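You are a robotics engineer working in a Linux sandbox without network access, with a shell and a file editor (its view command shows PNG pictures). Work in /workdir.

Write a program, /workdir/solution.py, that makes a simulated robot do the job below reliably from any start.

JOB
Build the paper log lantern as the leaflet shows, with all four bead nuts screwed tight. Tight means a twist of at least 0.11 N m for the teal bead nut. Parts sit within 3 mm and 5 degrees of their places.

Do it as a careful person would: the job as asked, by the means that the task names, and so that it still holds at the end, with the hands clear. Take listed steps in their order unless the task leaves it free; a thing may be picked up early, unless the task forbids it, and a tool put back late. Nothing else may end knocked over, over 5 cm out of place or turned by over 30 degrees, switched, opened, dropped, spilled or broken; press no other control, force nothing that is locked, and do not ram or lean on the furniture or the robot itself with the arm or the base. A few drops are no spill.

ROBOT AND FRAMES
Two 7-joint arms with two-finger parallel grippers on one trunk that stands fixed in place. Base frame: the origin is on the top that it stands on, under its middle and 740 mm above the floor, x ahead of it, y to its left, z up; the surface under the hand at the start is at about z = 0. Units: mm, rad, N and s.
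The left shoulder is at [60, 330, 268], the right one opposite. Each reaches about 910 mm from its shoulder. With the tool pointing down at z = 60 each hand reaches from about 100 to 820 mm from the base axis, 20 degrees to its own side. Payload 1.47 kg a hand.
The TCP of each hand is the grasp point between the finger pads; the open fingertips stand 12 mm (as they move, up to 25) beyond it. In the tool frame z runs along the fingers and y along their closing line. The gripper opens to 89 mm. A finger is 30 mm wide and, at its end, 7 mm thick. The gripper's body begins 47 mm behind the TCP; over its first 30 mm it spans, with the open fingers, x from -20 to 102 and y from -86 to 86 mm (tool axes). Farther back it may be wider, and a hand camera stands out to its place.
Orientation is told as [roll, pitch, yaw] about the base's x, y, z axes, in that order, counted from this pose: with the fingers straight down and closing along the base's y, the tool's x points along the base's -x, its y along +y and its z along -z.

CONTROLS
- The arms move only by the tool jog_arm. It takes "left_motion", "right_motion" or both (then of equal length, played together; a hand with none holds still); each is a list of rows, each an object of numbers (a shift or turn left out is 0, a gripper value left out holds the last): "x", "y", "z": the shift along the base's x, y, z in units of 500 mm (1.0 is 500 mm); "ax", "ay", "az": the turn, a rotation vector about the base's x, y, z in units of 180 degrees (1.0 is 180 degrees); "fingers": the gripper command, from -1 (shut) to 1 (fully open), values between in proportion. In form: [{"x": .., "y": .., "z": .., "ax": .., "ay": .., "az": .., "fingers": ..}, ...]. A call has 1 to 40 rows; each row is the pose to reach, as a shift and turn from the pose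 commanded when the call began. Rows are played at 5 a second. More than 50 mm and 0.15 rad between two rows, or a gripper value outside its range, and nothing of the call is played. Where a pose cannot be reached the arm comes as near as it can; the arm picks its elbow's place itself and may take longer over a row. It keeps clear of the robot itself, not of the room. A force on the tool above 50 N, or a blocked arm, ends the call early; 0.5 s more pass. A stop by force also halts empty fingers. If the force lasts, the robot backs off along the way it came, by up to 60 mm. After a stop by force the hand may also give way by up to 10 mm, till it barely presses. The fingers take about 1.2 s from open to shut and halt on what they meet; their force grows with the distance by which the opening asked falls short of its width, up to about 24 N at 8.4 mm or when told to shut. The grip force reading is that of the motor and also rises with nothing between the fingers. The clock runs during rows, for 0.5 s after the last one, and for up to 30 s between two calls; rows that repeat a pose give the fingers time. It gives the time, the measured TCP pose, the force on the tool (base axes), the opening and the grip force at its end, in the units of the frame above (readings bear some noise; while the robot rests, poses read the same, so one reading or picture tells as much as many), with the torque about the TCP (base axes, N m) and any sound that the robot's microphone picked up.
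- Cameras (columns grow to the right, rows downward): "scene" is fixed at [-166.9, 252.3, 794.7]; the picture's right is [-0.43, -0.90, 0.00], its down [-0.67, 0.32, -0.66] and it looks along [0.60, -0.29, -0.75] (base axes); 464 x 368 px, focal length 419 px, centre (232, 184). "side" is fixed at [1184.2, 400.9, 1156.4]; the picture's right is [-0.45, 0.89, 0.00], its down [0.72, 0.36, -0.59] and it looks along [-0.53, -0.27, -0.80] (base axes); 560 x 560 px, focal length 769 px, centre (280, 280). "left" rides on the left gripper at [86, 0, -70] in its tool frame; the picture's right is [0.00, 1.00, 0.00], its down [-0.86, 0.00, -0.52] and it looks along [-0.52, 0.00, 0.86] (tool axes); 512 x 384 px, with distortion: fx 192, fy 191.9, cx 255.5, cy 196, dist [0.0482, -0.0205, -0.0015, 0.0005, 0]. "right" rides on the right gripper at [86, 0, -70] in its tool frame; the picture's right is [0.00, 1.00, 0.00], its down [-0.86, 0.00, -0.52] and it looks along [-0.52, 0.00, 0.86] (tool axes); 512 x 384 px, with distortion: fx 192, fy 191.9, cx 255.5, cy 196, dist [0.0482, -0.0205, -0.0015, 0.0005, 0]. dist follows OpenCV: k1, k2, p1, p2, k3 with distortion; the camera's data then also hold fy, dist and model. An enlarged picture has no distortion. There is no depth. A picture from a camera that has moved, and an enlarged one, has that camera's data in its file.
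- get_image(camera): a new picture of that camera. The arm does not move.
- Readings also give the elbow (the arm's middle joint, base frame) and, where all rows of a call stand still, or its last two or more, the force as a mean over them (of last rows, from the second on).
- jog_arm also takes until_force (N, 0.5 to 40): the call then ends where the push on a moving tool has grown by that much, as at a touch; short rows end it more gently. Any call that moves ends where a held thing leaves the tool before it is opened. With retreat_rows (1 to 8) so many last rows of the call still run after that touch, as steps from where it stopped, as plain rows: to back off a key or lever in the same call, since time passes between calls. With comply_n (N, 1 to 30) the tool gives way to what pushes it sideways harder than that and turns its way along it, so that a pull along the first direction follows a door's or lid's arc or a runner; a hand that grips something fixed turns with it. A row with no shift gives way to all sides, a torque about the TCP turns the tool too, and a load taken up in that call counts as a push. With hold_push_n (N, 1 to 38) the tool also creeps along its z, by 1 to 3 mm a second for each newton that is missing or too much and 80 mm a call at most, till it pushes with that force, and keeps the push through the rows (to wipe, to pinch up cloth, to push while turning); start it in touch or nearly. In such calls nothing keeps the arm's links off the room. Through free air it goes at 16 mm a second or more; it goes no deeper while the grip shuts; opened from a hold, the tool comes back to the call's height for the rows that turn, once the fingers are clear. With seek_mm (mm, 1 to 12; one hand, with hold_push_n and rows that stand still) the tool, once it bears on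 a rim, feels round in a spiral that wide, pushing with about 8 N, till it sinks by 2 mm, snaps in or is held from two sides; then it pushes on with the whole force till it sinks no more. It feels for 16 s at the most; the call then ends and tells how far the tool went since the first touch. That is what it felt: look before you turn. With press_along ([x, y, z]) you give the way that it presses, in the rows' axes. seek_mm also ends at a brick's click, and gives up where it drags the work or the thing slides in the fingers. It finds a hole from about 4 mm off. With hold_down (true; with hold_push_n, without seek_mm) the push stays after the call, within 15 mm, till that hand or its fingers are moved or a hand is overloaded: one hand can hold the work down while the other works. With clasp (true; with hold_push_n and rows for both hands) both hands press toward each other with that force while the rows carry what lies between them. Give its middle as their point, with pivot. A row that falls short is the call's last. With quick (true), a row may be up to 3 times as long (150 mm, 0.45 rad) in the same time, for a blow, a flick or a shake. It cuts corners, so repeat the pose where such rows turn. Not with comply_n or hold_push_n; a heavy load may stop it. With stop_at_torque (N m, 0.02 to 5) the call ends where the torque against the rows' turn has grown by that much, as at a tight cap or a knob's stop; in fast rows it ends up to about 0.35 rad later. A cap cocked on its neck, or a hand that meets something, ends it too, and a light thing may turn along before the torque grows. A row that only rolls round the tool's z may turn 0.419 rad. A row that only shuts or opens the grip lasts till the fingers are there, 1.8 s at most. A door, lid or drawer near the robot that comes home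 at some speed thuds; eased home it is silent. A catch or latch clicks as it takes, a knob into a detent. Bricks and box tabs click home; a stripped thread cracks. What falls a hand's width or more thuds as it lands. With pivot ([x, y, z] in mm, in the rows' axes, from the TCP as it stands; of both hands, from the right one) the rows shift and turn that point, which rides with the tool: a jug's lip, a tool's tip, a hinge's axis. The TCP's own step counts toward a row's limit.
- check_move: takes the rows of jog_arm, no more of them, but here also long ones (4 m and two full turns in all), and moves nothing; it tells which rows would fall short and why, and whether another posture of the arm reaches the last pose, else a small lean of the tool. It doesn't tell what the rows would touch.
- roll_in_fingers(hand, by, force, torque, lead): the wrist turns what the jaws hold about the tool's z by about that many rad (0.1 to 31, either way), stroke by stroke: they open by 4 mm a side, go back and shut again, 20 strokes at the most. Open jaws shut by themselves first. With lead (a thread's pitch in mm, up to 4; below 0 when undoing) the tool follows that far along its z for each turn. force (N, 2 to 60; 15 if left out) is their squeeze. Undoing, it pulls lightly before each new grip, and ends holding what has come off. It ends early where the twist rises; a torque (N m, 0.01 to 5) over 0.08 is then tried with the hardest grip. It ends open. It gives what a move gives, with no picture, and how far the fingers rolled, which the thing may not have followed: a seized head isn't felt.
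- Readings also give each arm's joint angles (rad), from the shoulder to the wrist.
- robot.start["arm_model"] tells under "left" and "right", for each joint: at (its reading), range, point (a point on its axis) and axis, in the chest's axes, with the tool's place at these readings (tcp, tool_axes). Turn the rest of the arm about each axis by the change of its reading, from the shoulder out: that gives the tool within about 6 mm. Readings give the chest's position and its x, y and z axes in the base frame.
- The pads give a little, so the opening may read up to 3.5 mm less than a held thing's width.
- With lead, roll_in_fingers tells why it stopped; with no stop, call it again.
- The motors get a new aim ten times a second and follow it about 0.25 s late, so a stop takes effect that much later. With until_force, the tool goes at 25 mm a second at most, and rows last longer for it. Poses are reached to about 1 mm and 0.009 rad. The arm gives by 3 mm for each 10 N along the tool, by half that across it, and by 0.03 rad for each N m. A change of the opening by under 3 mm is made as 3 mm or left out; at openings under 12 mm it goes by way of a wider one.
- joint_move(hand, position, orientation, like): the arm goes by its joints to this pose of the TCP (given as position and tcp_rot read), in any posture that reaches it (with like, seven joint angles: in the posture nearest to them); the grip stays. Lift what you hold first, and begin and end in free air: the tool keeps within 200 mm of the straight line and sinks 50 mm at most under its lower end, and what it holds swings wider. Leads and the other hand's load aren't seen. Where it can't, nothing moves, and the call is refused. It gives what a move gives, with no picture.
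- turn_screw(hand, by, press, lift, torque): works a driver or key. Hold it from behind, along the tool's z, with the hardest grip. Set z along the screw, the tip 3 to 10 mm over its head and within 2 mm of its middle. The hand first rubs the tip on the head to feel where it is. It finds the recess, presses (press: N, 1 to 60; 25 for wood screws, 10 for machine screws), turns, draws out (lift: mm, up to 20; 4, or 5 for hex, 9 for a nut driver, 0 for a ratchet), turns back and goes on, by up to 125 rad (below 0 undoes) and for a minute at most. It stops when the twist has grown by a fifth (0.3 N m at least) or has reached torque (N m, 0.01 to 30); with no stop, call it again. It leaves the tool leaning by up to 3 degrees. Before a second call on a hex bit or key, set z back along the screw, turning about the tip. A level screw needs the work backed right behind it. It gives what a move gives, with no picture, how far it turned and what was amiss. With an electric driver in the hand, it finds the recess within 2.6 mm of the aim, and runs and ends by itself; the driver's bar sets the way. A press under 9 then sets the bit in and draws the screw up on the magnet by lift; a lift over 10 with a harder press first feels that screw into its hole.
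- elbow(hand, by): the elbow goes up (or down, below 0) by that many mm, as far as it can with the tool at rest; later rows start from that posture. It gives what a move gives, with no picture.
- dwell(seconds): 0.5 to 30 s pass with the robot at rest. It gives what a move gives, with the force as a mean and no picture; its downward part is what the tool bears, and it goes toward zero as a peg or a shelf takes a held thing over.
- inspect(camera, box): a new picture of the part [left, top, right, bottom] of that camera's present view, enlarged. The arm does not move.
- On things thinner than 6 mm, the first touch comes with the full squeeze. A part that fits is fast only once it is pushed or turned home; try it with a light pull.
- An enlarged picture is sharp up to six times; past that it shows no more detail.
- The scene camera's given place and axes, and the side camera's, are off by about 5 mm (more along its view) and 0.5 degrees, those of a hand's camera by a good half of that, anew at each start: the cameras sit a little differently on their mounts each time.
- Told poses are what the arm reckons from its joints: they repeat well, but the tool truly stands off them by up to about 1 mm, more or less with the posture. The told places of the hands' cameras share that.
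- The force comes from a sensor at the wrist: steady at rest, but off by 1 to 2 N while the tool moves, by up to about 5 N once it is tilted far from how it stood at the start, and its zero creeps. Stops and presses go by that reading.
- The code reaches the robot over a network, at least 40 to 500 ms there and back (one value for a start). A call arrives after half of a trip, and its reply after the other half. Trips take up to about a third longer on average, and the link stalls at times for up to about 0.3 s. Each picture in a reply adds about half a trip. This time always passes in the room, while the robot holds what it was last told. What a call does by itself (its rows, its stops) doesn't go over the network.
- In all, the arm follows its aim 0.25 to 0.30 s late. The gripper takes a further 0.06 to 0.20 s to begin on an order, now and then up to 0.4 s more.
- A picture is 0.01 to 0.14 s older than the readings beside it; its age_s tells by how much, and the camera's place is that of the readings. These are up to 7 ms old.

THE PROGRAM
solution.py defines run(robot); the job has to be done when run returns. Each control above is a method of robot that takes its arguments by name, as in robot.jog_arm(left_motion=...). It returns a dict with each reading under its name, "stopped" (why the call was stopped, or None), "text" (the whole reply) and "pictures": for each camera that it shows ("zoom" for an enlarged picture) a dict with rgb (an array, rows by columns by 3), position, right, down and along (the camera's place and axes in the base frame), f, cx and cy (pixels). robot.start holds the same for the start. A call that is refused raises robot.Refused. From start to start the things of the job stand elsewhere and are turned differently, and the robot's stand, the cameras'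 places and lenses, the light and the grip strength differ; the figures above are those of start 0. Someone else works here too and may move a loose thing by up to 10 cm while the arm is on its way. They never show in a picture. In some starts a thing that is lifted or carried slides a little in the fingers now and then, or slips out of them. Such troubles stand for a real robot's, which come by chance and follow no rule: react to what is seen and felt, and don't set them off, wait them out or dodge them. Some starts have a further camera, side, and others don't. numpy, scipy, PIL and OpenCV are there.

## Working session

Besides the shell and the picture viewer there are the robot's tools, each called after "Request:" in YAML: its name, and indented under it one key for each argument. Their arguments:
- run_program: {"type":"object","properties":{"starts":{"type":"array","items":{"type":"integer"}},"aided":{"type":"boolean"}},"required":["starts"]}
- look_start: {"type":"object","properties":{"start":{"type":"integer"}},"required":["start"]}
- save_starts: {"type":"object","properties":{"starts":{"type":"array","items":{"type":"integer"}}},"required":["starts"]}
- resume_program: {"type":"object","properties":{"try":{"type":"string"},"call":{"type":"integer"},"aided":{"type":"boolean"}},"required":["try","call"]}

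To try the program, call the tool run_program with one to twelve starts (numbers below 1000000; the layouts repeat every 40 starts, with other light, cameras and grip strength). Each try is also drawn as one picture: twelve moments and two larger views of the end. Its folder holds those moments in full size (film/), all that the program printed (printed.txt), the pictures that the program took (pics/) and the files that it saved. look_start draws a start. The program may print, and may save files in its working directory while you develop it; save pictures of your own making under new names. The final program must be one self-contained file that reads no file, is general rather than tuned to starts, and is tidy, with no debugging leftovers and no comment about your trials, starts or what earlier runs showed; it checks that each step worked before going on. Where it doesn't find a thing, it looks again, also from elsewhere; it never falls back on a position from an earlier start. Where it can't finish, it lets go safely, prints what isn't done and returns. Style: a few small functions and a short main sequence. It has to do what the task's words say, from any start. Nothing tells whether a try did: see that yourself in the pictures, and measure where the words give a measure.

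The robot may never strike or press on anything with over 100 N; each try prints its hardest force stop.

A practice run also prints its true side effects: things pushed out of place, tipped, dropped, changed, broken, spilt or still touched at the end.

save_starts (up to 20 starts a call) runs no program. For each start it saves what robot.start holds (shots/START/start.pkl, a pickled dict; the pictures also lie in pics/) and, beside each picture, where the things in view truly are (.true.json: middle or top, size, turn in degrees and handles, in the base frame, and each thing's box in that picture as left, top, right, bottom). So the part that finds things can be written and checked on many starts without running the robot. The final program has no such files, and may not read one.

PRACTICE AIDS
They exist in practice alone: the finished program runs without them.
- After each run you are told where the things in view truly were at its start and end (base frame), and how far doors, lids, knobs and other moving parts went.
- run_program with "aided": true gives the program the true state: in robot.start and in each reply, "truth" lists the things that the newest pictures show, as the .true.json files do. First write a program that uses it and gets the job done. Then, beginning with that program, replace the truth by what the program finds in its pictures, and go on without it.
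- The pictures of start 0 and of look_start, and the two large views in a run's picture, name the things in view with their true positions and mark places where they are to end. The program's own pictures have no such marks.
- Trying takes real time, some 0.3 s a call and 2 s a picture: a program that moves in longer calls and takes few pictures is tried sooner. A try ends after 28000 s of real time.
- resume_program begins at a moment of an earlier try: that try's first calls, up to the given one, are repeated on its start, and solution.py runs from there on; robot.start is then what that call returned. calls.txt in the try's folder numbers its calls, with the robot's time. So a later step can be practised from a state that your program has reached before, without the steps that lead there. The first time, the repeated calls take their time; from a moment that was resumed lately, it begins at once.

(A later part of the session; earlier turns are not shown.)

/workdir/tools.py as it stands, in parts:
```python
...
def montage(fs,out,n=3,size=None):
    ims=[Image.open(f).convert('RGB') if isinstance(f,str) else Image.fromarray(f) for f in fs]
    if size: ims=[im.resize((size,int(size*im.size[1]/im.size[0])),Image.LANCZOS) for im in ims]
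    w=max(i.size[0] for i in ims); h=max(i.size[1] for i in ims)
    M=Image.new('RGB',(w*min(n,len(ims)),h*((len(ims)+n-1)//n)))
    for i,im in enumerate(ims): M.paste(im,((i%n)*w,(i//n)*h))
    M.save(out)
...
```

```bash
cd /workdir && cat src/30_fit.py src/20_shapes.py; cat tools.py; cat build.sh final.sh; cat sm.py
```

```text
# ---------------------------------------------------------------- pictures and edge fitting

class View:
    """A picture with its camera. mount corrects the told place of the camera, in the camera's own frame."""

    def __init__(self, picture, mount=np.eye(4)):
        self.rgb = picture["rgb"]
        self.focal = np.array([picture["f"], picture.get("fy", picture["f"])])
        self.centre = np.array([picture["cx"], picture["cy"]])
        self.dist = picture.get("dist")
        self.told = np.eye(4)
        self.told[:3] = np.stack([picture[k] for k in ("right", "down", "along", "position")], 1)
        self.mount = mount
        self.hiding = []        # convex clouds that stand in front of everything
        self.others = []        # convex clouds that hide what is lower than they are

    @property
    def camera(self):
        return self.told @ self.mount

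    def project(self, points, camera=None):
        camera = self.camera if camera is None else camera
        local = (points - camera[:3, 3]) @ camera[:3, :3]
        xy = local[..., :2] / np.maximum(local[..., 2:], 1.0)
        if self.dist is not None:
            k1, k2, p1, p2, k3 = self.dist
            x, y, r2 = xy[..., 0], xy[..., 1], np.minimum((xy ** 2).sum(-1), 3.2)
            gain = 1 + r2 * (k1 + r2 * (k2 + r2 * k3))
            xy = np.stack([x * gain + p2 * r2, y * gain + p1 * r2], -1) + \
                2 * xy * np.clip(p1 * y + p2 * x, -0.02, 0.02)[..., None]
        return np.clip(xy * self.focal + self.centre, -9000, 9000)

    def contains(self, uv, border=1):
        return ((uv > border) & (uv < np.array(self.rgb.shape[1::-1]) - 1 - border)).all(-1)

    def sample(self, image, uv):
        return cv2.remap(image, uv.astype(np.float32), None, cv2.INTER_LINEAR)

    def cover(self, clouds, grow=2):
        """A picture of the greatest height of the clouds that cover each pixel, grown or shrunk by some pixels."""
        heights = np.full(self.rgb.shape[:2], -99, np.float32)
        for cloud in sorted(clouds, key=lambda c: c[:, 2].max()):
            hull = cv2.convexHull(self.project(cloud).round().astype(np.int32))
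            cv2.fillConvexPoly(heights, hull, float(cloud[:, 2].max()))
        return (cv2.dilate if grow > 0 else cv2.erode)(heights, np.ones((2 * abs(grow) + 1,) * 2))


def outline(view, cloud, T, count):
    """Points of a convex cloud (own frame) along its outline in the view, with the outward normals there."""
    uv = view.project(apply(T, cloud))
    loop = cv2.convexHull(uv.astype(np.float32), returnPoints=False).ravel()
    loop = np.r_[loop, loop[0]]
    steps = np.diff(uv[loop], axis=0)
    along = np.r_[0, np.cumsum(np.linalg.norm(np.diff(cloud[loop], axis=0), axis=1))]
    at = (np.arange(count) + 0.5) * along[-1] / count
    points = np.stack([np.interp(at, along, cloud[loop, k]) for k in range(3)], 1)
    normals = steps[np.searchsorted(along, at) - 1][:, ::-1] * (1, -1)
    return points, normals / (np.linalg.norm(normals, axis=1, keepdims=True) + 1e-9)


def edge_profiles(view, pieces, T, reach):
    """For the visible outline points: the strength of a colour edge at each distance (mm) across the outline."""
    points, normals = map(np.vstack, zip(*[outline(view, piece, T, 48) for piece in pieces]))
    world = apply(T, points[None])[0]
    uv = view.project(world)
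    seen = view.contains(uv, 4)
    u, v = np.where(seen[:, None], uv, 0).round().astype(int).T
    seen &= view.cover(view.hiding, 3)[v, u] < -90
    for clouds, grow in ((view.others, 2), ([apply(T, piece) for piece in pieces], -3)):
        seen &= view.cover(clouds, grow)[v, u] < world[:, 2] + 3
    points, normals, world, uv = points[seen], normals[seen], world[seen], uv[seen]
    scale = view.focal[0] / ((world - view.camera[:3, 3]) @ view.camera[:3, 2])
    offsets = np.arange(-reach - 0.4, reach + 0.5, 0.2)
    if not len(points):
        return points, normals, uv, scale, np.zeros((0, len(offsets) - 4))
    colour = 1.6 * np.log(cv2.GaussianBlur(view.rgb.astype(np.float32), (0, 0), 0.8) + 120)
    colour = 2.5 * colour - 1.5 * colour.mean(2, keepdims=True)
    strip = view.sample(colour, uv[:, None] + (scale[:, None] * offsets)[..., None] * normals[:, None])
    strength = np.linalg.norm(strip[:, 4:] + strip[:, 3:-1] - strip[:, 1:-3] - strip[:, :-4], axis=2)
    return points, normals, uv, scale, strength * np.maximum(1, 5 / scale)[:, None]


def search_edges(view, pieces, T, reach, turn):
    """The level shift and turn of the pose that puts most of the outline on edges."""
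    points, normals, uv, scale, strength = edge_profiles(view, pieces, T, 2 * reach)
    if len(points) < 10:
        return T
    strength = cv2.blur(strength / (strength + 0.3), (3, 1))
    units = [shifted(T, x=1), shifted(T, y=1), T @ flat(0, 0, 0, 0.01)]
    slopes = np.stack([((view.project(apply(U, points)) - uv) * normals).sum(1) / scale for U in units])
    line = np.linspace(-reach, reach, int(3 * reach) | 1)
    grid = block(line, line, np.linspace(-turn, turn, int(turn * 200) | 1) * 100 * (turn > 0))
    index = np.clip(((grid @ slopes + 2 * reach) / 0.2).round().astype(int), 0, strength.shape[1] - 1)
    x, y, yaw = grid[strength[np.arange(len(points)), index].sum(1).argmax()]
    return shifted(T, x, y) @ flat(0, 0, 0, yaw / 100)


def match_edges(view, pieces, T, reach):
    """The clearest edge near each outline point, and the share of points that have one."""
    points, normals, uv, scale, strength = edge_profiles(view, pieces, T, reach)
    offsets = np.arange(strength.shape[1]) * 0.2 - reach
    peaks = (strength[:, 1:-1] >= strength[:, :-2]) & (strength[:, 1:-1] >= strength[:, 2:])
    best = (peaks * (strength * np.exp(-0.5 * (offsets / reach) ** 2))[:, 1:-1]).argmax(1) + 1
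    before, peak, after = (strength[np.arange(len(best)), best + k] for k in (-1, 0, 1))
    good = (peak > 0.12) & (peak >= before) & (peak >= after)
    found = offsets[best] + 0.1 * (after - before) / (2 * peak - before - after + 1e-6)
    uv = uv + (found * scale)[:, None] * normals
    return points[good], normals[good] / scale[good, None], uv[good], len(points)


def fit(views, pieces, starts, spread, mount_spread=(), windows=(2.5, 1.5, 1.2)):
    """Fit the pose of a shape to the edges in the views, and the camera's mount too if it has a spread.
    starts tells where each view shows the shape; spread, how far it may be from there along and about its axes.
    Gives the pose and the share of the outline that lies on edges."""
    spread, first, first_mount = np.r_[spread, mount_spread], starts[0], views[0].mount
    x = np.zeros(len(spread))

    def unpack(x):
        step = np.r_[x * spread, np.zeros(6)]
        return first @ pose(step[:3], step[3:6]), first_mount @ pose(step[6:9], step[9:12])

    def misses(x):
        T, mount = unpack(x)
        return np.concatenate([((view.project(apply(T, points), view.told @ mount) - uv) * normals).sum(1)
                               for view, (points, normals, uv, _) in zip(views, matches)])

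    for window in windows:
        matches = [match_edges(view, pieces, start, window) for view, start in zip(views, starts)]
        for _ in range(3):
            weights = 1 / np.hypot(window / 5, misses(x)) / 2
            x = least_squares(lambda x: np.r_[misses(x) * weights, x], x, method="lm", max_nfev=60).x
        T, mount = unpack(x)
        starts = [T] * len(views)
        for view in views:
            view.mount = mount
    return T, (np.abs(misses(x)) < 0.5).sum() / max(20, sum(match[3] for match in matches))


LYING = (5, 5, 0.01, 1e-4, 1e-4, 0.1)       # spread of a part that lies flat on something
ROUND = (5, 5, 0.01, 1e-4, 1e-4, 1e-4)
MOUNT = (3, 3, 3, 0.008, 0.008, 0.008)


# ---------------------------------------------------------------- shapes, as convex point clouds

def ring(radius, z, x=0.0, y=0.0, n=24):
    a = np.arange(n) * 2 * np.pi / n
    return np.stack([x + radius * np.cos(a), y + radius * np.sin(a), np.full(n, float(z))], 1)


def lathe(profile, x=0.0, y=0.0, n=24):
    return np.vstack([ring(radius, z, x, y, n) for radius, z in profile])


def block(xs, ys, zs):
    return np.array([[x, y, z] for x in xs for y in ys for z in zs], float)


def bar(radius, xs, ys, zs):
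    """A bar along x with rounded edges, whose middles run through ys and zs."""
    return (block(xs, ys, zs)[:, None] + ring(radius, 0, n=20)[:, [2, 0, 1]]).reshape(-1, 3)


PITCH = 47.0        # from the middle to a rod or a hole
PLATE = 14.0        # thickness of the base
ROD_TOP = 95.0
LOG = 16.0          # height of a log
FRAME = 6.0         # thickness of the top frame
CORNERS = [(PITCH, PITCH), (-PITCH, -PITCH), (-PITCH, PITCH), (PITCH, -PITCH)]
LOG_BODY = np.vstack([bar(6.1, (-62.8, 62.8), (-2.8, 2.8), (6.1, 9.9)), bar(4.9, (-64, 64), (-2.8, 2.8), (6.1, 9.9))])
HANDLE = [bar(5.6, (-26, 26), [0], [52])] + [lathe([(5.6, FRAME), (5.6, 42)], x, n=12) for x in (-38, 38)]
RODS = [lathe([(2.6, PLATE), (2.6, ROD_TOP - 1.5), (1.8, ROD_TOP)], x, y, 16) for x, y in CORNERS]

SOLIDS = {
    "base": [np.vstack([block((-66, 66), (-66, 66), (0, PLATE - 1)), block((-65, 65), (-65, 65), [PLATE])])] + RODS,
    "frame": [block((-64, 64), (-64, 64), (0, FRAME))] + HANDLE,
    "shade": [lathe([(27, 0), (27, 59)], n=48)],
    "gold": [LOG_BODY],
    "brown": [LOG_BODY],
    "light": [lathe([(19, 0), (19, 15.7)]), lathe([(2.2, 16), (4.6, 22.7), (0.5, 35)], n=12)],
    "nut": [lathe([(12.6, 0), (12.6, 13), (11.7, 15), (9.9, 18), (6.5, 20.5), (2, 22)])],
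}
HOLES = [ring(3.55, LOG - 0.4, x) for x in (-PITCH, PITCH)]
MARKS = {
    "base": [ring(23.6, PLATE + 3)],
    "frame": [ring(3.7, FRAME, x, y) for x, y in CORNERS] + [ring(22, FRAME)],
    "shade": [ring(23.9, 59, n=48)],
    "gold": HOLES,
    "brown": HOLES,
    "light": [],
    "nut": [],
}
ROLLS = {"light": (1.57, 2.34), "shade": (1.57,), "nut": (1.57, 2.18)}     # how a round part can lie after a fall


def middle_of(kind):
    return (SOLIDS[kind][0].min(0) + SOLIDS[kind][0].max(0)) / 2


def lying(kind, roll):
    """The pose of a part that lies rolled about its x, with its middle over the origin."""
    T = pose(turn=(roll, 0, 0))
    return shifted(T, 0, -(T[:3, :3] @ middle_of(kind))[1], -apply(T, np.vstack(SOLIDS[kind]))[:, 2].min())


def tip_depth(opening):
    """How far the fingertips stand beyond the TCP."""
    return np.sqrt(55.0 ** 2 - (opening / 2 - 8.5) ** 2) - 30.0


def finger_boxes(opening):
    """Pad, backing, knuckle and link of both fingers, as x, y and z spans in the tool frame."""
    y, tip = opening / 2, tip_depth(opening)
    one = [((-16, 16), (y, y + 7), (tip - 39, tip)),
           ((-8, 8), (y, y + 14), (tip - 45, tip - 8)),
           ((-14, 14), (y + 2, y + 19), (tip - 72, tip - 39)),
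           ((-8, 8), (y + 15, y + 36), (tip - 80, tip - 48)),
           ((-8, 8), (y + 25, y + 48), (tip - 100, tip - 58))]
    return one + [(xs, (-ys[1], -ys[0]), zs) for xs, ys, zs in one]


PALM = ((-21, 30), (-52, 52), (-75, -47))
import pickle, json, glob, numpy as np
def load(i):
    s=pickle.load(open(f'/workdir/shots/{i}/start.pkl','rb'))
    th={}
    for f in glob.glob(f'/workdir/shots/{i}/pics/*.true.json'):
        for t in json.load(open(f))['things']:
            if t['name'] in KIND: th[(t['name'],tuple(t['centre']))]=t
    return s,list(th.values())
import cv2
def project(p,P):
    P=np.asarray(P,float); d=P-p['position']
    x=d@p['right']; y=d@p['down']; z=d@p['along']
    z=np.where(z>1,z,np.nan)
    x=x/z;y=y/z
    if 'dist' in p:
        k1,k2,p1,p2,k3=p['dist']; r2=x*x+y*y
        k=1+k1*r2+k2*r2*r2+k3*r2**3
        k=np.where(r2<3.2,k,np.nan)
        x,y=x*k+2*p1*x*y+p2*(r2+2*x*x), y*k+p1*(r2+2*y*y)+2*p2*x*y
    return np.stack([p['f']*x+p['cx'],p.get('fy',p['f'])*y+p['cy']],-1)
def topdown(p,z=0,x0=-200,x1=1000,y0=-750,y1=750,res=3):
    X,Y=np.meshgrid(np.arange(x1,x0,-res),np.arange(y1,y0,-res),indexing='ij')
    uv=project(p,np.stack([X,Y,0*X+z],-1)).astype(np.float32)
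    uv=np.nan_to_num(uv,nan=-10)
    return cv2.remap(p['rgb'],uv[...,0]-.5,uv[...,1]-.5,cv2.INTER_LINEAR)
from PIL import Image
def loadpic(f):
    p={k:(np.array(v) if isinstance(v,list) else v) for k,v in json.load(open(f[:-4]+'.json')).items()}
    p['rgb']=np.array(Image.open(f).convert('RGB')); return p
def ray(p,uv):
    uv=np.asarray(uv,float)
    x=(uv[...,0]-p['cx'])/p['f']; y=(uv[...,1]-p['cy'])/p.get('fy',p['f'])
    if 'dist' in p:
        q=cv2.undistortPoints(np.stack([x,y],-1).reshape(-1,1,2),np.eye(3),np.array(p['dist'],float)).reshape(uv.shape); x,y=q[...,0],q[...,1]
    return x[...,None]*p['right']+y[...,None]*p['down']+p['along']
def onplane(p,uv,z=0):
    d=ray(p,uv); return p['position']+d*((z-p['position'][2])/d[...,2])[...,None]
def montage(fs,out,n=3,size=None):
    ims=[Image.open(f).convert('RGB') if isinstance(f,str) else Image.fromarray(f) for f in fs]
    if size: ims=[im.resize((size,int(size*im.size[1]/im.size[0])),Image.LANCZOS) for im in ims]
    w=max(i.size[0] for i in ims); h=max(i.size[1] for i in ims)
    M=Image.new('RGB',(w*min(n,len(ims)),h*((len(ims)+n-1)//n)))
    for i,im in enumerate(ims): M.paste(im,((i%n)*w,(i//n)*h))
    M.save(out)
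def grid_on(p,O,a,b,ra,rb,res=.25,step=10):
    A,B=np.meshgrid(np.arange(ra[0],ra[1],res),np.arange(rb[0],rb[1],res))
    uv=np.nan_to_num(project(p,O+A[...,None]*a+B[...,None]*b),nan=-9).astype(np.float32)
    im=cv2.remap(p['rgb'],uv[...,0]-.5,uv[...,1]-.5,cv2.INTER_LINEAR)
    im=(255*(im/255.)**.6).astype(np.uint8)
    for t in range(int(np.ceil(ra[0]/step))*step,ra[1],step):
        u=int((t-ra[0])/res); im[:,u]=im[:,u]*.6+np.array([100,0,0]); cv2.putText(im,str(t),(u+1,10),0,.3,(0,0,255))
    for t in range(int(np.ceil(rb[0]/step))*step,rb[1],step):
        u=int((t-rb[0])/res); im[u]=im[u]*.6+np.array([100,0,0]); cv2.putText(im,str(t),(0,u-1),0,.3,(0,0,255))
    return im
KIND={"lantern base":"base","battery tea light":"light","red card shade":"shade","gold paper log":"gold","brown paper log":"brown","lantern top frame":"frame","teal bead nut":"nut"}
#!/bin/bash
# development build: sources + tracing + an optional experiment that overrides run
cd /workdir; cat src/*.py trace.py $1 > solution.py; python -m py_compile solution.py
#!/bin/bash
# final build: the sources without the tracing calls
cd /workdir; cat src/*.py | grep -v -E '^\s*(LOG_|TRACE|SHOW)\(' > final.py; python -m py_compile final.py
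import sys,glob,re
for d in sorted(glob.glob(f'runs/{sys.argv[1]}*')):
    out=''
    for l in open(d+'/trace.txt'):
        w=l.split()
        if l.startswith('  ['): t=w[0]; continue
        if not w: continue
        if w[0]=='FETCH': out+=f" {w[1][:2].upper()}{w[2][0]}{'*' if w[-1]!='1' else ''}{'' if w[-2]=='0.0' else '~'+w[-2][:5]}"
        elif w[0]=='seat': out+='' if float(w[2])<1.8 else f"s{float(w[2]):.0f}"
        elif w[0] in('seek','push','pressed'): out+=f"{w[0]}{float(w[1]):.0f}"
        elif w[0]=='slid' and float(w[2])>float(w[1])+.15: out+='(slid '+' '.join(w[1:])+')'
        elif w[0]=='CONFIRM' and (float(w[3])<.65 or float(w[4])>2): out+=f"(c{w[3]},{w[4]})"
        elif w[0]=='twists': out+='t'+l.split(',')[-1].strip(' ]\n')
        elif w[0]=='TROUBLE': out+=f" <<{t} {' '.join(w[1:])[:95]}>>"
        elif w[0]=='calibration': out+=f" cal{float(w[3]):.2f}"
        elif w[0] in('grain','leaflet'): out+=f" {w[0][0]}{float(w[1]):.1f}"
        elif w[0]=='hole' and float(w[1])<.62: out+=f"(h{float(w[1]):.2f})"
        elif w[0]=='NOTE': out+=f" <{' '.join(w[1:])}>"
    print(d[5:],t,out,'\n')
```

```bash
cd /workdir && ls runs/040_start1030/pics | head -80 | tr '\n' ' '; head -c 2500 runs/040_start1030/trace.txt; python -c "
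from tools import *
montage(['runs/040_start1030/pics/044_right.png','runs/040_start1030/pics/045_right.png'],'m.png',2,700)"; cat trace.py; cat exp_onto.py; grep -n 'def src' -A12 tools.py
```

```text
000_left.json 000_left.png 000_right.json 000_right.png 000_scene.json 000_scene.png 000_side.json 000_side.png 001_scene.json 001_scene.png 002_right.json 002_right.png 003_left.json 003_left.png 004_side.json 004_side.png 011_scene.json 011_scene.png 012_right.json 012_right.png 013_left.json 013_left.png 015_side.json 015_side.png 021_zoom.json 021_zoom.png 024_zoom.json 024_zoom.png 027_zoom.json 027_zoom.png 034_zoom.json 034_zoom.png 037_zoom.json 037_zoom.png 040_zoom.json 040_zoom.png 044_right.json 044_right.png 045_right.json 045_right.png 056_zoom.json 056_zoom.png 057_zoom.json 057_zoom.png 062_scene.json 062_scene.png 063_right.json 063_right.png 064_left.json 064_left.png 065_side.json 065_side.png 070_right.json 070_right.png 071_right.json 071_right.png 081_zoom.json 081_zoom.png 082_zoom.json 082_zoom.png 087_scene.json 087_scene.png 088_right.json 088_right.png 089_left.json 089_left.png 090_side.json 090_side.png 094_right.json 094_right.png 095_right.json 095_right.png 105_zoom.json 105_zoom.png 106_zoom.json 106_zoom.png 110_scene.json 110_scene.png 111_right.json 111_right.png leaflet 6.8682602643966675
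  [21.5] l joint_move   ->  p=[395.7, 496.3, 360.3] r=[-0.003, -0.007, 1.719] F=[-0.2, 0.1, 0.0] M=[0.0, -0.03, 0.0] w=88.8/0.0 
  [24.2] l joint_move   ->  p=[185.3, 687.1, 391.2] r=[-0.006, 0.0, -2.85] F=[0.1, 0.2, 0.0] M=[-0.02, 0.03, 0.0] w=88.8/0.1 
  [26.1] l joint_move   ->  p=[-98.4, 675.2, 419.8] r=[0.002, 0.001, -1.14] F=[0.0, 0.1, -0.1] M=[0.0, 0.02, 0.01] w=88.8/0.1 
  [30.2] r joint_move   ->  p=[439.8, -330.3, 420.1] r=[-0.002, 0.0, -3.142] F=[-0.3, 0.3, 0.0] M=[-0.05, -0.04, 0.01] w=88.8/0.0 
  [48.0] l joint_move   ->  p=[259.1, 727.3, 343.3] r=[-0.002, -0.005, -2.901] F=[-0.1, 0.2, 0.3] M=[-0.02, -0.02, 0.01] w=88.8/0.2 
  [50.6] l joint_move   ->  p=[537.6, 440.1, 257.2] r=[0.0, -0.002, 1.628] F=[0.1, 0.0, 0.0] M=[0.02, 0.02, 0.01] w=88.8/0.0 
  [53.3] l joint_move   ->  p=[469.7, 14.4, 165.8] r=[-0.001, 0.004, -0.127] F=[0.1, 0.2, 0.0] M=[-0.01, 0.04, 0.0] w=88.8/0.0 
  #1 locate base share=0.78 at [469.9  15.7  -0. ] yaw=84.2 moved [ 2.5  -0.63 -0.  ] [-0.   0.   1.7]
  [59.2] l joint_move   ->  p=[469.4, 13.6, 165.0] r=[0.0, 0.0, 2.485] F=[0.0, 0.2, 0.1] M=[-0.02, 0.02, 0.01] w=88.8/0.1 
  #2 locate base share=0.87 at [467.8  19.4   0. ] yaw=84.2 moved [3.44 2.54 0.  ] [ 0. -0. -0.]
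  [64.2] l joint_move   ->  p=[468.7, 13.0, 164.6] r=[0.002, 0.002, -1.18] F=[0.0, 0.2, 0.0] M=[-0.01, 0.01, 0.01] w=88.8/0.0 
  #3 locate base share=0.78 at [467.7  14.8  -0. ] yaw=84.2 moved [-4.58 -0.4  -0.  ] [0. 0. 0.]
calibration left base 0.8387470997679815 [ 0.42 -0.24 -1.43] [0.3  0.23 0.13]
  [68.2] l joint_move   ->  p=[538.0, 441.8, 256.4] r=[0.0, 0.003, -1.162] F=[0.1, 0.3, -0.1] M=[-0.02, 0.02, 0.01] w=88.8/0.1 
  [70.0] l joint_move   ->  p=[254.6, 730.1, 344.0] r=[0.003, 0.002, -1.155] F=[0.1, 0.3, -0.1] M=[-0.03, 0.03, 0.0] w=88.8/0.1 
  [72.6] l joint_move   ->  p=[-98.3, 675.8, 420.2] r=[0.0, 0.002, -1.145] F=[0.3, 0.4, 0.3] M=[-0.03, 0.05, 0.0] w=88.8/0.1 
  [76.7] r joint_move   ->  p=[468.3, 17.3, 164.0] r=[0.002, 0.003, 0.16] F=[-0.4, 0.2, 0.1] M=[-0.04, -0.06, 0.0] w=88.8/0.1 
  #4 locate base share=0.61 at [462.1  20.4   0. ] yaw=84.6 moved [2.55 6.46 0.  ] [-0.   0.   0.6]
  [81.9] r joint_move   ->  p=[468.3, 17.2, 165.1] r=[0.0, 0.004, -2.461] F=[-0.2, -0.1, 0.2] M=[0.01, -0.04, 0.01] w=88.8/0.0 
  #5 locate base share=0.72 at [474.3  19.    0. ] yaw=84.6 moved [ -0.27 -12.26   0.  ] [0. 0. 0.]
  [87.0] r joint_move   ->  p=[468.2, 17.2, 164.7] r=[-0.004, 0.0, 1.202] F=[-0.2, -0.1, 0.2] M=[0.0, -0.03, 0

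import os
def LOG_(*a):
    with open("trace.txt", "a") as f:
        print(*a, file=f)


def TRACE(arm, control, arguments, reply):
    n = arm.name
    rows = arguments.get(n + "_motion")
    what = f"{len(rows)} rows to {np.round([rows[-1].get(k, 0) * 500 for k in 'xyz'], 1)} f={rows[-1].get('fingers')}" if rows else ""
    opts = {k: v for k, v in arguments.items() if not k.endswith("_motion") and k not in ("hand", "like", "position", "orientation")}
    extra = {k: v for k, v in reply.items() if not k.startswith(("left_", "right_", "chest", "time_s", "stopped", "text", "pict", "truth", "left joints", "right joints"))}
    LOG_(f"  [{reply.get('time_s')}] {n[0]} {control} {what} {opts or ''} -> {reply.get('stopped') or ''} p={reply.get(n + '_position')} r={reply.get(n + '_tcp_rot')} F={reply.get(n + '_contact_force')} M={reply.get(n + '_moment')} w={reply.get(n + '_grip_width')}/{reply.get(n + '_finger_force')} {extra or ''}")


SHOWN = [0]
def SHOW(tag, view, part, T, share):
    if part.roll and share < 0.6:
        return
    SHOWN[0] += 1
    d = inv(part.T) @ T
    LOG_(f"  #{SHOWN[0]} {tag} {part.kind}{part.roll or ''} share={share:.2f} at {T[:3, 3].round(1)} yaw={np.degrees(yaw_of(T)):.1f} moved {d[:3, 3].round(2)} {np.degrees(Rotation.from_matrix(d[:3, :3]).as_rotvec()).round(1)}")
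    im = view.rgb.copy()
    for u in edge_profiles(view, part.pieces, T, 1.)[2]:
        cv2.circle(im, tuple(int(v) for v in u.round()), 1, (255, 0, 255), -1)
    os.makedirs("fits", exist_ok=True)
    import pickle
    pickle.dump(dict(tag=tag, kind=part.kind, T0=part.T, T=T, share=share, pieces=part.pieces, view={**view.__dict__, "rgb": cv2.imencode(".jpg", view.rgb[..., ::-1], [1, 97])[1]}), open(f"fits/{SHOWN[0]:03d}.pkl", "wb"))
    cv2.imwrite(f"fits/{SHOWN[0]:03d}_{tag}_{part.kind}.jpg", im[..., ::-1])


_recover = recover
def recover(bench):
    for arm in bench.arms:
        if arm.aim[2, 3] < 400:
            truth = bench.robot.get_image(camera=arm.name).get("truth")
            if truth:
                LOG_("   TRUTH", [(t["name"][-9:], t.get("centre"), t.get("yaw"), t.get("tilt")) for t in truth if t.get("tilt") or np.hypot(*(t.get("centre", [0, 0])[:2] - arm.aim[:2, 3])) < 200])
    _recover(bench)

import pickle
START = int(os.getcwd().split("start")[-1]); RNG = np.random.default_rng(START)
TODO = [[0, 0, 1, 10, 11, 12, 13], [2, 3, 4, 5, 6, 7, 8, 9], [1, 10, 11, 12, 13, 14], [4, 5, 6, 7, 8, 9], [0, 11, 11, 12, 12, 13], [6, 7, 7, 8, 8, 9]][START % 6]
WORD = {"gold": "gold", "brown": "brown", "nut": "nut", "light": "light", "shade": "shade", "frame": "frame"}
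_insert = insert
def insert(bench, arm, step):
    k = len(bench.built)
    if k not in TODO:
        return _insert(bench, arm, step)
    TODO.remove(k)
    hover(bench, arm, step); check_grip(arm); overlook(bench, arm, step)
    a, r = RNG.random() * 6.28, 75 * np.sqrt(RNG.random()); d = np.array([np.cos(a), np.sin(a)])
    at = bench.base.T[:2, 3] + r * d
    arm.move(shifted(arm.aim, *(at + 25 * d - arm.aim[:2, 3])))
    rows = [dict(x=-d[0] * j * 12 / 500, y=-d[1] * j * 12 / 500) for j in (1, 2, 3, 4, 4, 4)]
    rows[0]["fingers"] = (GRIPS[step.kind][0] + 8) / 44.35 - 1
    arm.call("jog_arm", arm.aim, **{arm.name + "_motion": rows}); arm.held = None
    arm.jog(shifted(arm.aim, *(bench.base.T[:2, 3] - arm.aim[:2, 3]), 25))
    truth = bench.robot.get_image(camera=arm.name)["truth"] + bench.robot.get_image(camera="scene")["truth"]
    known = [p.T[:2, 3] for p in bench.loose if p.kind == step.kind]
    seats = [bench.placed(p).T[:3, 3] + (0, 0, 9) for p in bench.built if p.kind == step.kind]
    ts = [t for t in truth if WORD[step.kind] in t["name"] and all(np.hypot(*(t["centre"][:2] - p)) > 12 for p in known)
          and all(np.linalg.norm(t["centre"] - p) > 6 for p in seats)]
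    t = min(ts, key=lambda t: np.hypot(*(t["centre"][:2] - bench.base.T[:2, 3])), default=None)
    local = t and apply(inv(bench.base.T), np.array([t["centre"]], float))[0].round()
    LOG_("NOTE DROP", k, step.kind, "r", round(r), t and (local.tolist(), round((t["yaw"] - np.degrees(yaw_of(bench.base.T))) % 180), t["tilt"]))
    if t is None or np.abs(local[:2]).max() < 125:
        views = []
        for spin in (-2.1, 0.0, 2.1):
            arm.roll(spin - arm.spin)
            views.append((wide_view(bench, arm.name).__dict__, arm.look(apply(bench.base.T, block((-90, 90), (-90, 90), (0, 60)))).__dict__))
        pickle.dump(dict(views=views, base=bench.base.T, built=k, kind=step.kind, t=t, truth=truth), open(f"drop{k}_{len(TODO)}.pkl", "wb"))
    raise Trouble("dropped")

_survey = survey
def survey(bench):
    bench.surveys = getattr(bench, "surveys", []) + [len(bench.built)]
    if bench.surveys.count(len(bench.built)) > 5:
        raise SystemExit
    _survey(bench)

def run(robot):
    bench = Bench(robot)
    ready = attempt(bench, find_room) and attempt(bench, prepare)
    try:
        done = ready and all(attempt(bench, add_part, step) for step in STEPS[:max(TODO) + 1])
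    except SystemExit:
        print("gave up at", len(bench.built))
```

View /workdir/m.png

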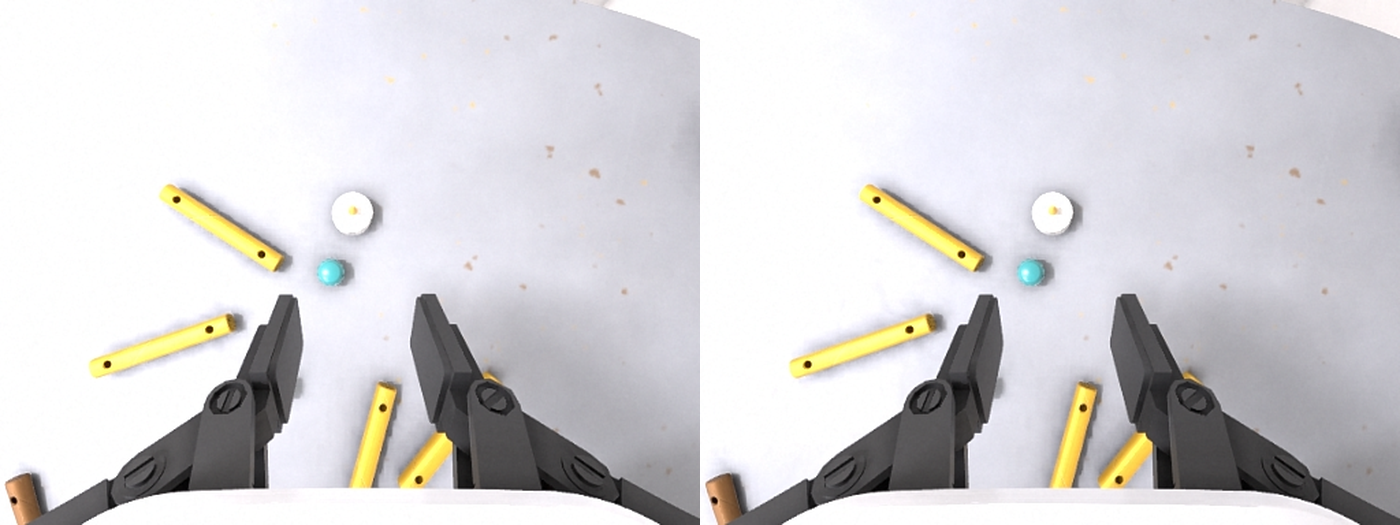

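```bash
cd /workdir && cat t38.py | head -40; ls *.py; cat src/10_geom.py src/45_body.py src/50_arm.py
```

```text
from sim import *
s,th=load(33); f=Fake(s); b=f.b=Bench(f); b.leaflet=L[33]; furnish(b)
b.base=Part('base',flat(451,522,0,np.radians(157))); b.built=STEPS[:14]
for a in b.arms: b.readings.update(f.put(a,a.resting)); a.aim=a.tool
print(b.arms[0].chain.limits[6])
for yaw in range(0,360,15):
    p=Part('nut',flat(480,340,0,np.radians(yaw)),1.57); b.loose=[p]
    print(yaw,[(lambda r:r and (round(float(r[0]),1),round(float(r[2][6]),1),r[3]))(b.plan_grip(a,p,TILTS)) for a in b.arms],end='; ')
cal1.py
cal2.py
colstat.py
dbg.py
dettest.py
dettest2.py
drops.py
exp1.py
exp2.py
exp_check.py
exp_drop.py
exp_far.py
exp_first.py
exp_head.py
exp_nut.py
exp_off.py
exp_onto.py
exp_press.py
exp_res.py
exp_topple.py
final.py
fitsheet.py
h1.py
h2.py
heldset.py
kin0.py
layplot.py
leafview.py
logreach.py
lt1.py
lt2.py
plantest.py
plantest2.py
plantest3.py
plantest4.py
plantest5.py
restgap.py
shapefit.py
shapefit2.py
sheet.py
sim.py
sim2.py
sim3.py
sm.py
solution.py
t1.py
t10.py
t11.py
t12.py
t13.py
t14.py
t15.py
t16.py
t17.py
t18.py
t19.py
t2.py
t20.py
t21.py
t22.py
t23.py
t24.py
t25.py
t26.py
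t27.py
t28.py
t29.py
t3.py
t30.py
t31.py
t32.py
t33.py
t34.py
t35.py
t36.py
t37.py
t38.py
t39.py
t4.py
t5.py
t6.py
t7.py
t8.py
t9.py
tools.py
trace.py
"""Builds the paper log lantern: tea light, shade, eight logs and the top frame on the base, and four nuts on its rods.

Parts are spotted by colour and size, then measured by fitting their edges in enlarged pictures from the hand that takes
them. The base and the held part are measured in the same camera before each one is lowered by touch. Every step is
checked; after a trouble the hands are freed and the step begins anew.
"""
import cv2
import numpy as np
from scipy.ndimage import binary_fill_holes, percentile_filter
from scipy.optimize import least_squares
from scipy.spatial.distance import cdist
from scipy.spatial.transform import Rotation

# ---------------------------------------------------------------- poses (4 x 4, mm and rad)

DOWN = np.diag([-1.0, 1.0, -1.0, 1.0])      # the tool with its fingers straight down


def pose(position=(0, 0, 0), turn=(0, 0, 0)):
    T = np.eye(4)
    T[:3, :3], T[:3, 3] = Rotation.from_rotvec(turn).as_matrix(), position
    return T


def flat(x, y, z=0.0, yaw=0.0):
    return pose((x, y, z), (0, 0, yaw))


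def shifted(T, x=0.0, y=0.0, z=0.0):
    return pose((x, y, z)) @ T


def apply(T, points):
    return points @ np.swapaxes(T[..., :3, :3], -1, -2) + T[..., None, :3, 3]


def yaw_of(T):
    return np.arctan2(T[1, 0], T[0, 0])


def tilt_of(T):
    return np.arccos(min(1.0, abs(T[2, 2])))


def difference(A, B):
    """The shift and the turn, in base axes, that lead from pose A to pose B."""
    return B[:3, 3] - A[:3, 3], Rotation.from_matrix(B[:3, :3] @ A[:3, :3].T).as_rotvec()


def apart(A, B):
    return np.linalg.norm(A[:2, 3] - B[:2, 3])


def outside(a, b):
    """The signed distance from a corner, given the signed distances from its two sides."""
    return np.hypot(np.maximum(a, 0), np.maximum(b, 0)) + np.minimum(np.maximum(a, b), 0)


inv = np.linalg.inv


# ---------------------------------------------------------------- keeping clear: the robot as balls, things as boxes

ARM_BALLS = np.array([      # link, middle (upright right arm, from its shoulder) and radius
    (0, 0, -10, 0, 54), (1, 0, 35, 0, 52), (1, 0, 70, 0, 52), (1, 0, 85, 60, 42), (1, 0, 60, 120, 47),
    (1, 0, 10, 160, 52), (1, 0, 0, 200, 48), (2, 10, 0, 240, 50), (2, 52, 20, 293, 50), (3, 52, -55, 293, 50),
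    (3, 20, -70, 340, 46), (3, -25, -20, 385, 48), (3, -25, 0, 420, 46), (4, -25, 0, 470, 46),
    (4, -25, -35, 515, 36), (4, -25, -70, 560, 30), (4, -25, -85, 600, 28), (4, -25, -62, 635, 44),
    (5, -25, 10, 635, 46), (5, -60, 10, 650, 46), (5, -101, 0, 650, 44), (5, -101, 0, 690, 44)], float)
HAND_BALLS = np.array(      # middle (tool frame) and radius
    [(5, y, z, 29) for y in (-28, 0, 28) for z in (-72, -105)] +
    [(0, -15, -140, 42), (0, 15, -140, 42), (0, 0, -170, 42), (-42, 0, -90, 20), (-42, 0, -112, 20),
     (94, 0, -84, 26), (68, 0, -103, 18), (44, 0, -118, 18)], float)


def fill(spans, radius):
    """Balls that fill a box."""
    lines = [np.linspace(low + radius, high - radius, max(1, round((high - low) / radius / 1.8)))
             for low, high in spans]
    middles = block(*lines)
    return np.c_[middles, np.full(len(middles), radius * 1.1)]


def hand_balls(opening):
    fingers = [fill(spans, min(high - low for low, high in spans) / 2) for spans in finger_boxes(opening)]
    return np.vstack(fingers + [HAND_BALLS])


def carried(T, balls):
    middles = apply(T, balls[:, :3])
    return np.concatenate([middles, np.broadcast_to(balls[:, 3:], middles.shape[:-1] + (1,))], -1)


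def arm_balls(chain, q):
    upright = ARM_BALLS[:, 1:4] * (1, -np.sign(chain.shoulder[1]), 1) + chain.shoulder
    middles = apply(chain.links(q)[:, ARM_BALLS[:, 0].astype(int)], upright[:, None])[:, :, 0]
    return np.concatenate([middles, np.broadcast_to(ARM_BALLS[:, 4:], middles.shape[:-1] + (1,))], -1)


def post(start, end, radius):
    """A row of balls."""
    middles = np.linspace(start, end, int(np.linalg.norm(np.subtract(end, start)) / radius) + 2)
    return np.c_[middles, np.full(len(middles), radius)]


def box(T, spans, rounding=0.0):
    """An obstacle: the inverse pose of its middle, its half sizes, the radius of its upright edges, its top."""
    return inv(T @ pose(np.mean(spans, 1))), np.ptp(spans, axis=1) / 2, rounding, apply(T, block(*spans))[:, 2].max()


def drum(T, radius, low, high):
    return box(T, ((-radius, radius), (-radius, radius), (low, high)), radius)


def bulk(kind, T):
    """The obstacles that a part makes."""
    if kind == "base":
        return [box(T, ((-66, 66), (-66, 66), (0, PLATE)))] + [drum(T @ flat(*xy), 3, 0, ROD_TOP) for xy in CORNERS]
    if kind == "frame":
        return [box(T, ((-64, 64), (-64, 64), (0, FRAME))), box(T, ((-44, 44), (-6, 6), (0, 58)), 6)]
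    if kind in ("gold", "brown"):
        return [box(T, ((-64, 64), (-9, 9), (0, LOG)))]
    return [drum(T, piece[:, 0].max(), 0, piece[:, 2].max()) for piece in SOLIDS[kind]]


def room_bulk(leaflet, wall):
    """The leaflet, the table, the walls and what stands in the back corners."""
    return [box(leaflet @ pose(turn=(-LEAN, 0, 0)), ((-230, 230), (-12, 60), (0, 322))),
            box(leaflet, ((-230, 230), (120, 220), (0, 288))),
            box(leaflet, ((-2000, 2000), (-2000, 2000), (-200, -10))),
            box(leaflet, ((-2000, 2000), (wall, 2000), (0, 2000))),
            box(leaflet, ((-2000, -780), (-2000, 2000), (0, 2000))),
            box(leaflet, ((-650, -440), (60, 220), (0, 200))), box(leaflet, ((460, 650), (70, 220), (0, 100)))]


MAST = [drum(flat(-5, 0), 50, 0, 90), box(flat(0, 0), ((-107, 72), (-27, 27), (88, 108)), 25),
        drum(pose((-8, 0, 100), (0, -0.25, 0)), 20, 0, 900)]
MAST_BALLS = np.vstack([post((-5, 0, 20), (-5, 0, 60), 52), post((-80, 0, 98), (50, 0, 98), 28),
                        post((-8, 0, 100), (-160, 0, 700), 22)])


def clearance(balls, boxes):
    """The least gap, up to 50 mm, between a set of balls and the boxes, for each set."""
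    least, bottoms = np.full(balls.shape[:-1], 50.0), balls[..., 2] - balls[..., 3]
    for into, half, rounding, top in boxes:
        low = bottoms < top + 25
        x, y, z = (np.abs(apply(into, balls[low][:, :3])) - half + (rounding, rounding, 0)).T
        least[low] = np.minimum(least[low], outside(outside(x, y) - rounding, z) - balls[low][:, 3])
    return least.min(-1)


def ball_clearance(balls, others):
    """The least gap between a set of balls and the others, for each set."""
    return np.array([(cdist(each[:, :3], others[:, :3]) - each[:, 3:] - others[:, 3]).min() for each in balls])


# ---------------------------------------------------------------- driving an arm

UNKNOWN = np.eye(4)


class Trouble(Exception):
    """A step went otherwise than planned."""


class NoWay(Trouble):
    """A move was not begun."""


class Arm:
    def __init__(self, robot, name, readings):
        self.robot, self.name, self.readings = robot, name, readings
        self.chain = Chain(readings["arm_model"][name], np.array(readings["chest position"]))
        self.column = post(self.chain.shoulder * (1, 1, 0) + (0, 0, 15), self.chain.shoulder, 58)
        self.lens = View(readings["pictures"][name])
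        self.camera_in_tool = inv(self.tool) @ self.lens.told
        self.mount = UNKNOWN        # correction to the told place of the camera
        self.aim = self.tool        # the pose last commanded
        self.held = None            # the part in the fingers, in the tool's frame
        self.resting = self.q       # the posture in which the arm waits
        self.shunned = []           # postures to which there was no way

    def reading(self, key):
        return np.array(self.readings[self.name + "_" + key])

    @property
    def tool(self):
        turn = Rotation.from_euler("xyz", self.reading("tcp_rot")).as_rotvec()
        return pose(self.reading("position"), turn) @ DOWN

    @property
    def q(self):
        return self.reading("joint angles")

    @property
    def spin(self):
        """The last joint's angle, counted about the tool's z."""
        return self.q[6] * self.chain.signs[6]

    @property
    def opening(self):
        return float(self.reading("grip_width"))

    @property
    def rests(self):
        return np.abs(self.resting - self.q)[:6].max() < 0.1

    def balls(self, q):
        return np.vstack([self.column, arm_balls(self.chain, q[None])[0],
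                          carried(self.chain.tool(q[None])[0], hand_balls(self.opening))])

    def is_at(self, goal, distance, angle):
        shift, turn = difference(self.tool, goal)
        return np.linalg.norm(shift) < distance and np.linalg.norm(turn) < angle

    def call(self, control, goal, **arguments):
        """Run a control that is to end at the goal. Tells whether it did."""
        try:
            reply = getattr(self.robot, control)(**arguments)
        except self.robot.Refused as refusal:
            raise NoWay(f"{control} was refused: {refusal}")
        self.readings.update(reply)
        TRACE(self, control, arguments, reply)
        give = np.linalg.norm(self.reading("contact_force")) / 2
        there = not reply["stopped"] and self.is_at(goal, 4 + give, 0.04)
        self.aim = goal if there else self.tool
        return there

    def play(self, shift, turn, count, rest=0, fingers=None, **options):
        """Make a shift and a turn in so many rows, and stay for some more."""
        whole, count = np.r_[shift / 500, turn / np.pi], min(int(count) + 1, 40 - rest)
        rows = [dict(zip(("x", "y", "z", "ax", "ay", "az"), (whole * min(k / count, 1)).tolist()))
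                for k in range(1, count + rest + 1)]
        if fingers is not None:
            rows[0]["fingers"] = float(np.clip(fingers / 44.35 - 1, -1, 1))
        goal = pose(self.aim[:3, 3] + shift, turn)
        goal[:3, :3] = goal[:3, :3] @ self.aim[:3, :3]
        return self.call("jog_arm", goal, **{self.name + "_motion": rows}, **options)

    def jog(self, goal, step=25.0, **options):
        """Go straight to a pose, step mm a row."""
        shift, turn = difference(self.aim, goal)
        return self.play(shift, turn, max(np.linalg.norm(shift) / step, np.linalg.norm(turn) / 0.13), **options)

    def roll(self, angle, step=0.4, **options):
        """Turn about the tool's z, step rad a row."""
        return self.play(np.zeros(3), self.aim[:3, 2] * angle, abs(angle) / step, **options)

    def move(self, goal, step=25.0, **options):
        if not self.jog(goal, step, **options):
            raise Trouble(f"the hand did not get to its place ({self.readings['stopped']})")

    def fingers(self, opening):
        aim = self.aim
        self.jog(aim, rest=1, fingers=opening)
        self.aim = self.tool if self.readings["stopped"] else aim

    def swing_to(self, q):
        """Go by the joints to a posture."""
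        goal = self.chain.tool(q[None])[0]
        angles = Rotation.from_matrix((goal @ DOWN)[:3, :3]).as_euler("xyz")
        if not self.call("joint_move", goal, hand=self.name, position=goal[:3, 3].tolist(),
                         orientation=angles.tolist(), like=q.tolist()):
            raise Trouble(f"the arm did not get to its place ({self.readings['stopped']})")

    def in_own_view(self):
        """The parts of the hand that its camera sees."""
        return [apply(self.tool, block(*spans)) for spans in finger_boxes(self.opening) + [PALM]]

    def look(self, points):
        """A picture from the hand's camera, enlarged round the points."""
        uv = self.lens.project(points, self.tool @ self.camera_in_tool)
        low, high = np.clip(uv.min(0) - 14, 0, (420, 310)), np.minimum(uv.max(0) + 14, (511, 383))
        box = np.r_[low, np.maximum(high, low + 30)].round().tolist()
        self.readings.update(self.robot.inspect(camera=self.name, box=box))
        view = View(self.readings["pictures"]["zoom"], self.mount)
        view.hiding = self.in_own_view()
        return view
```

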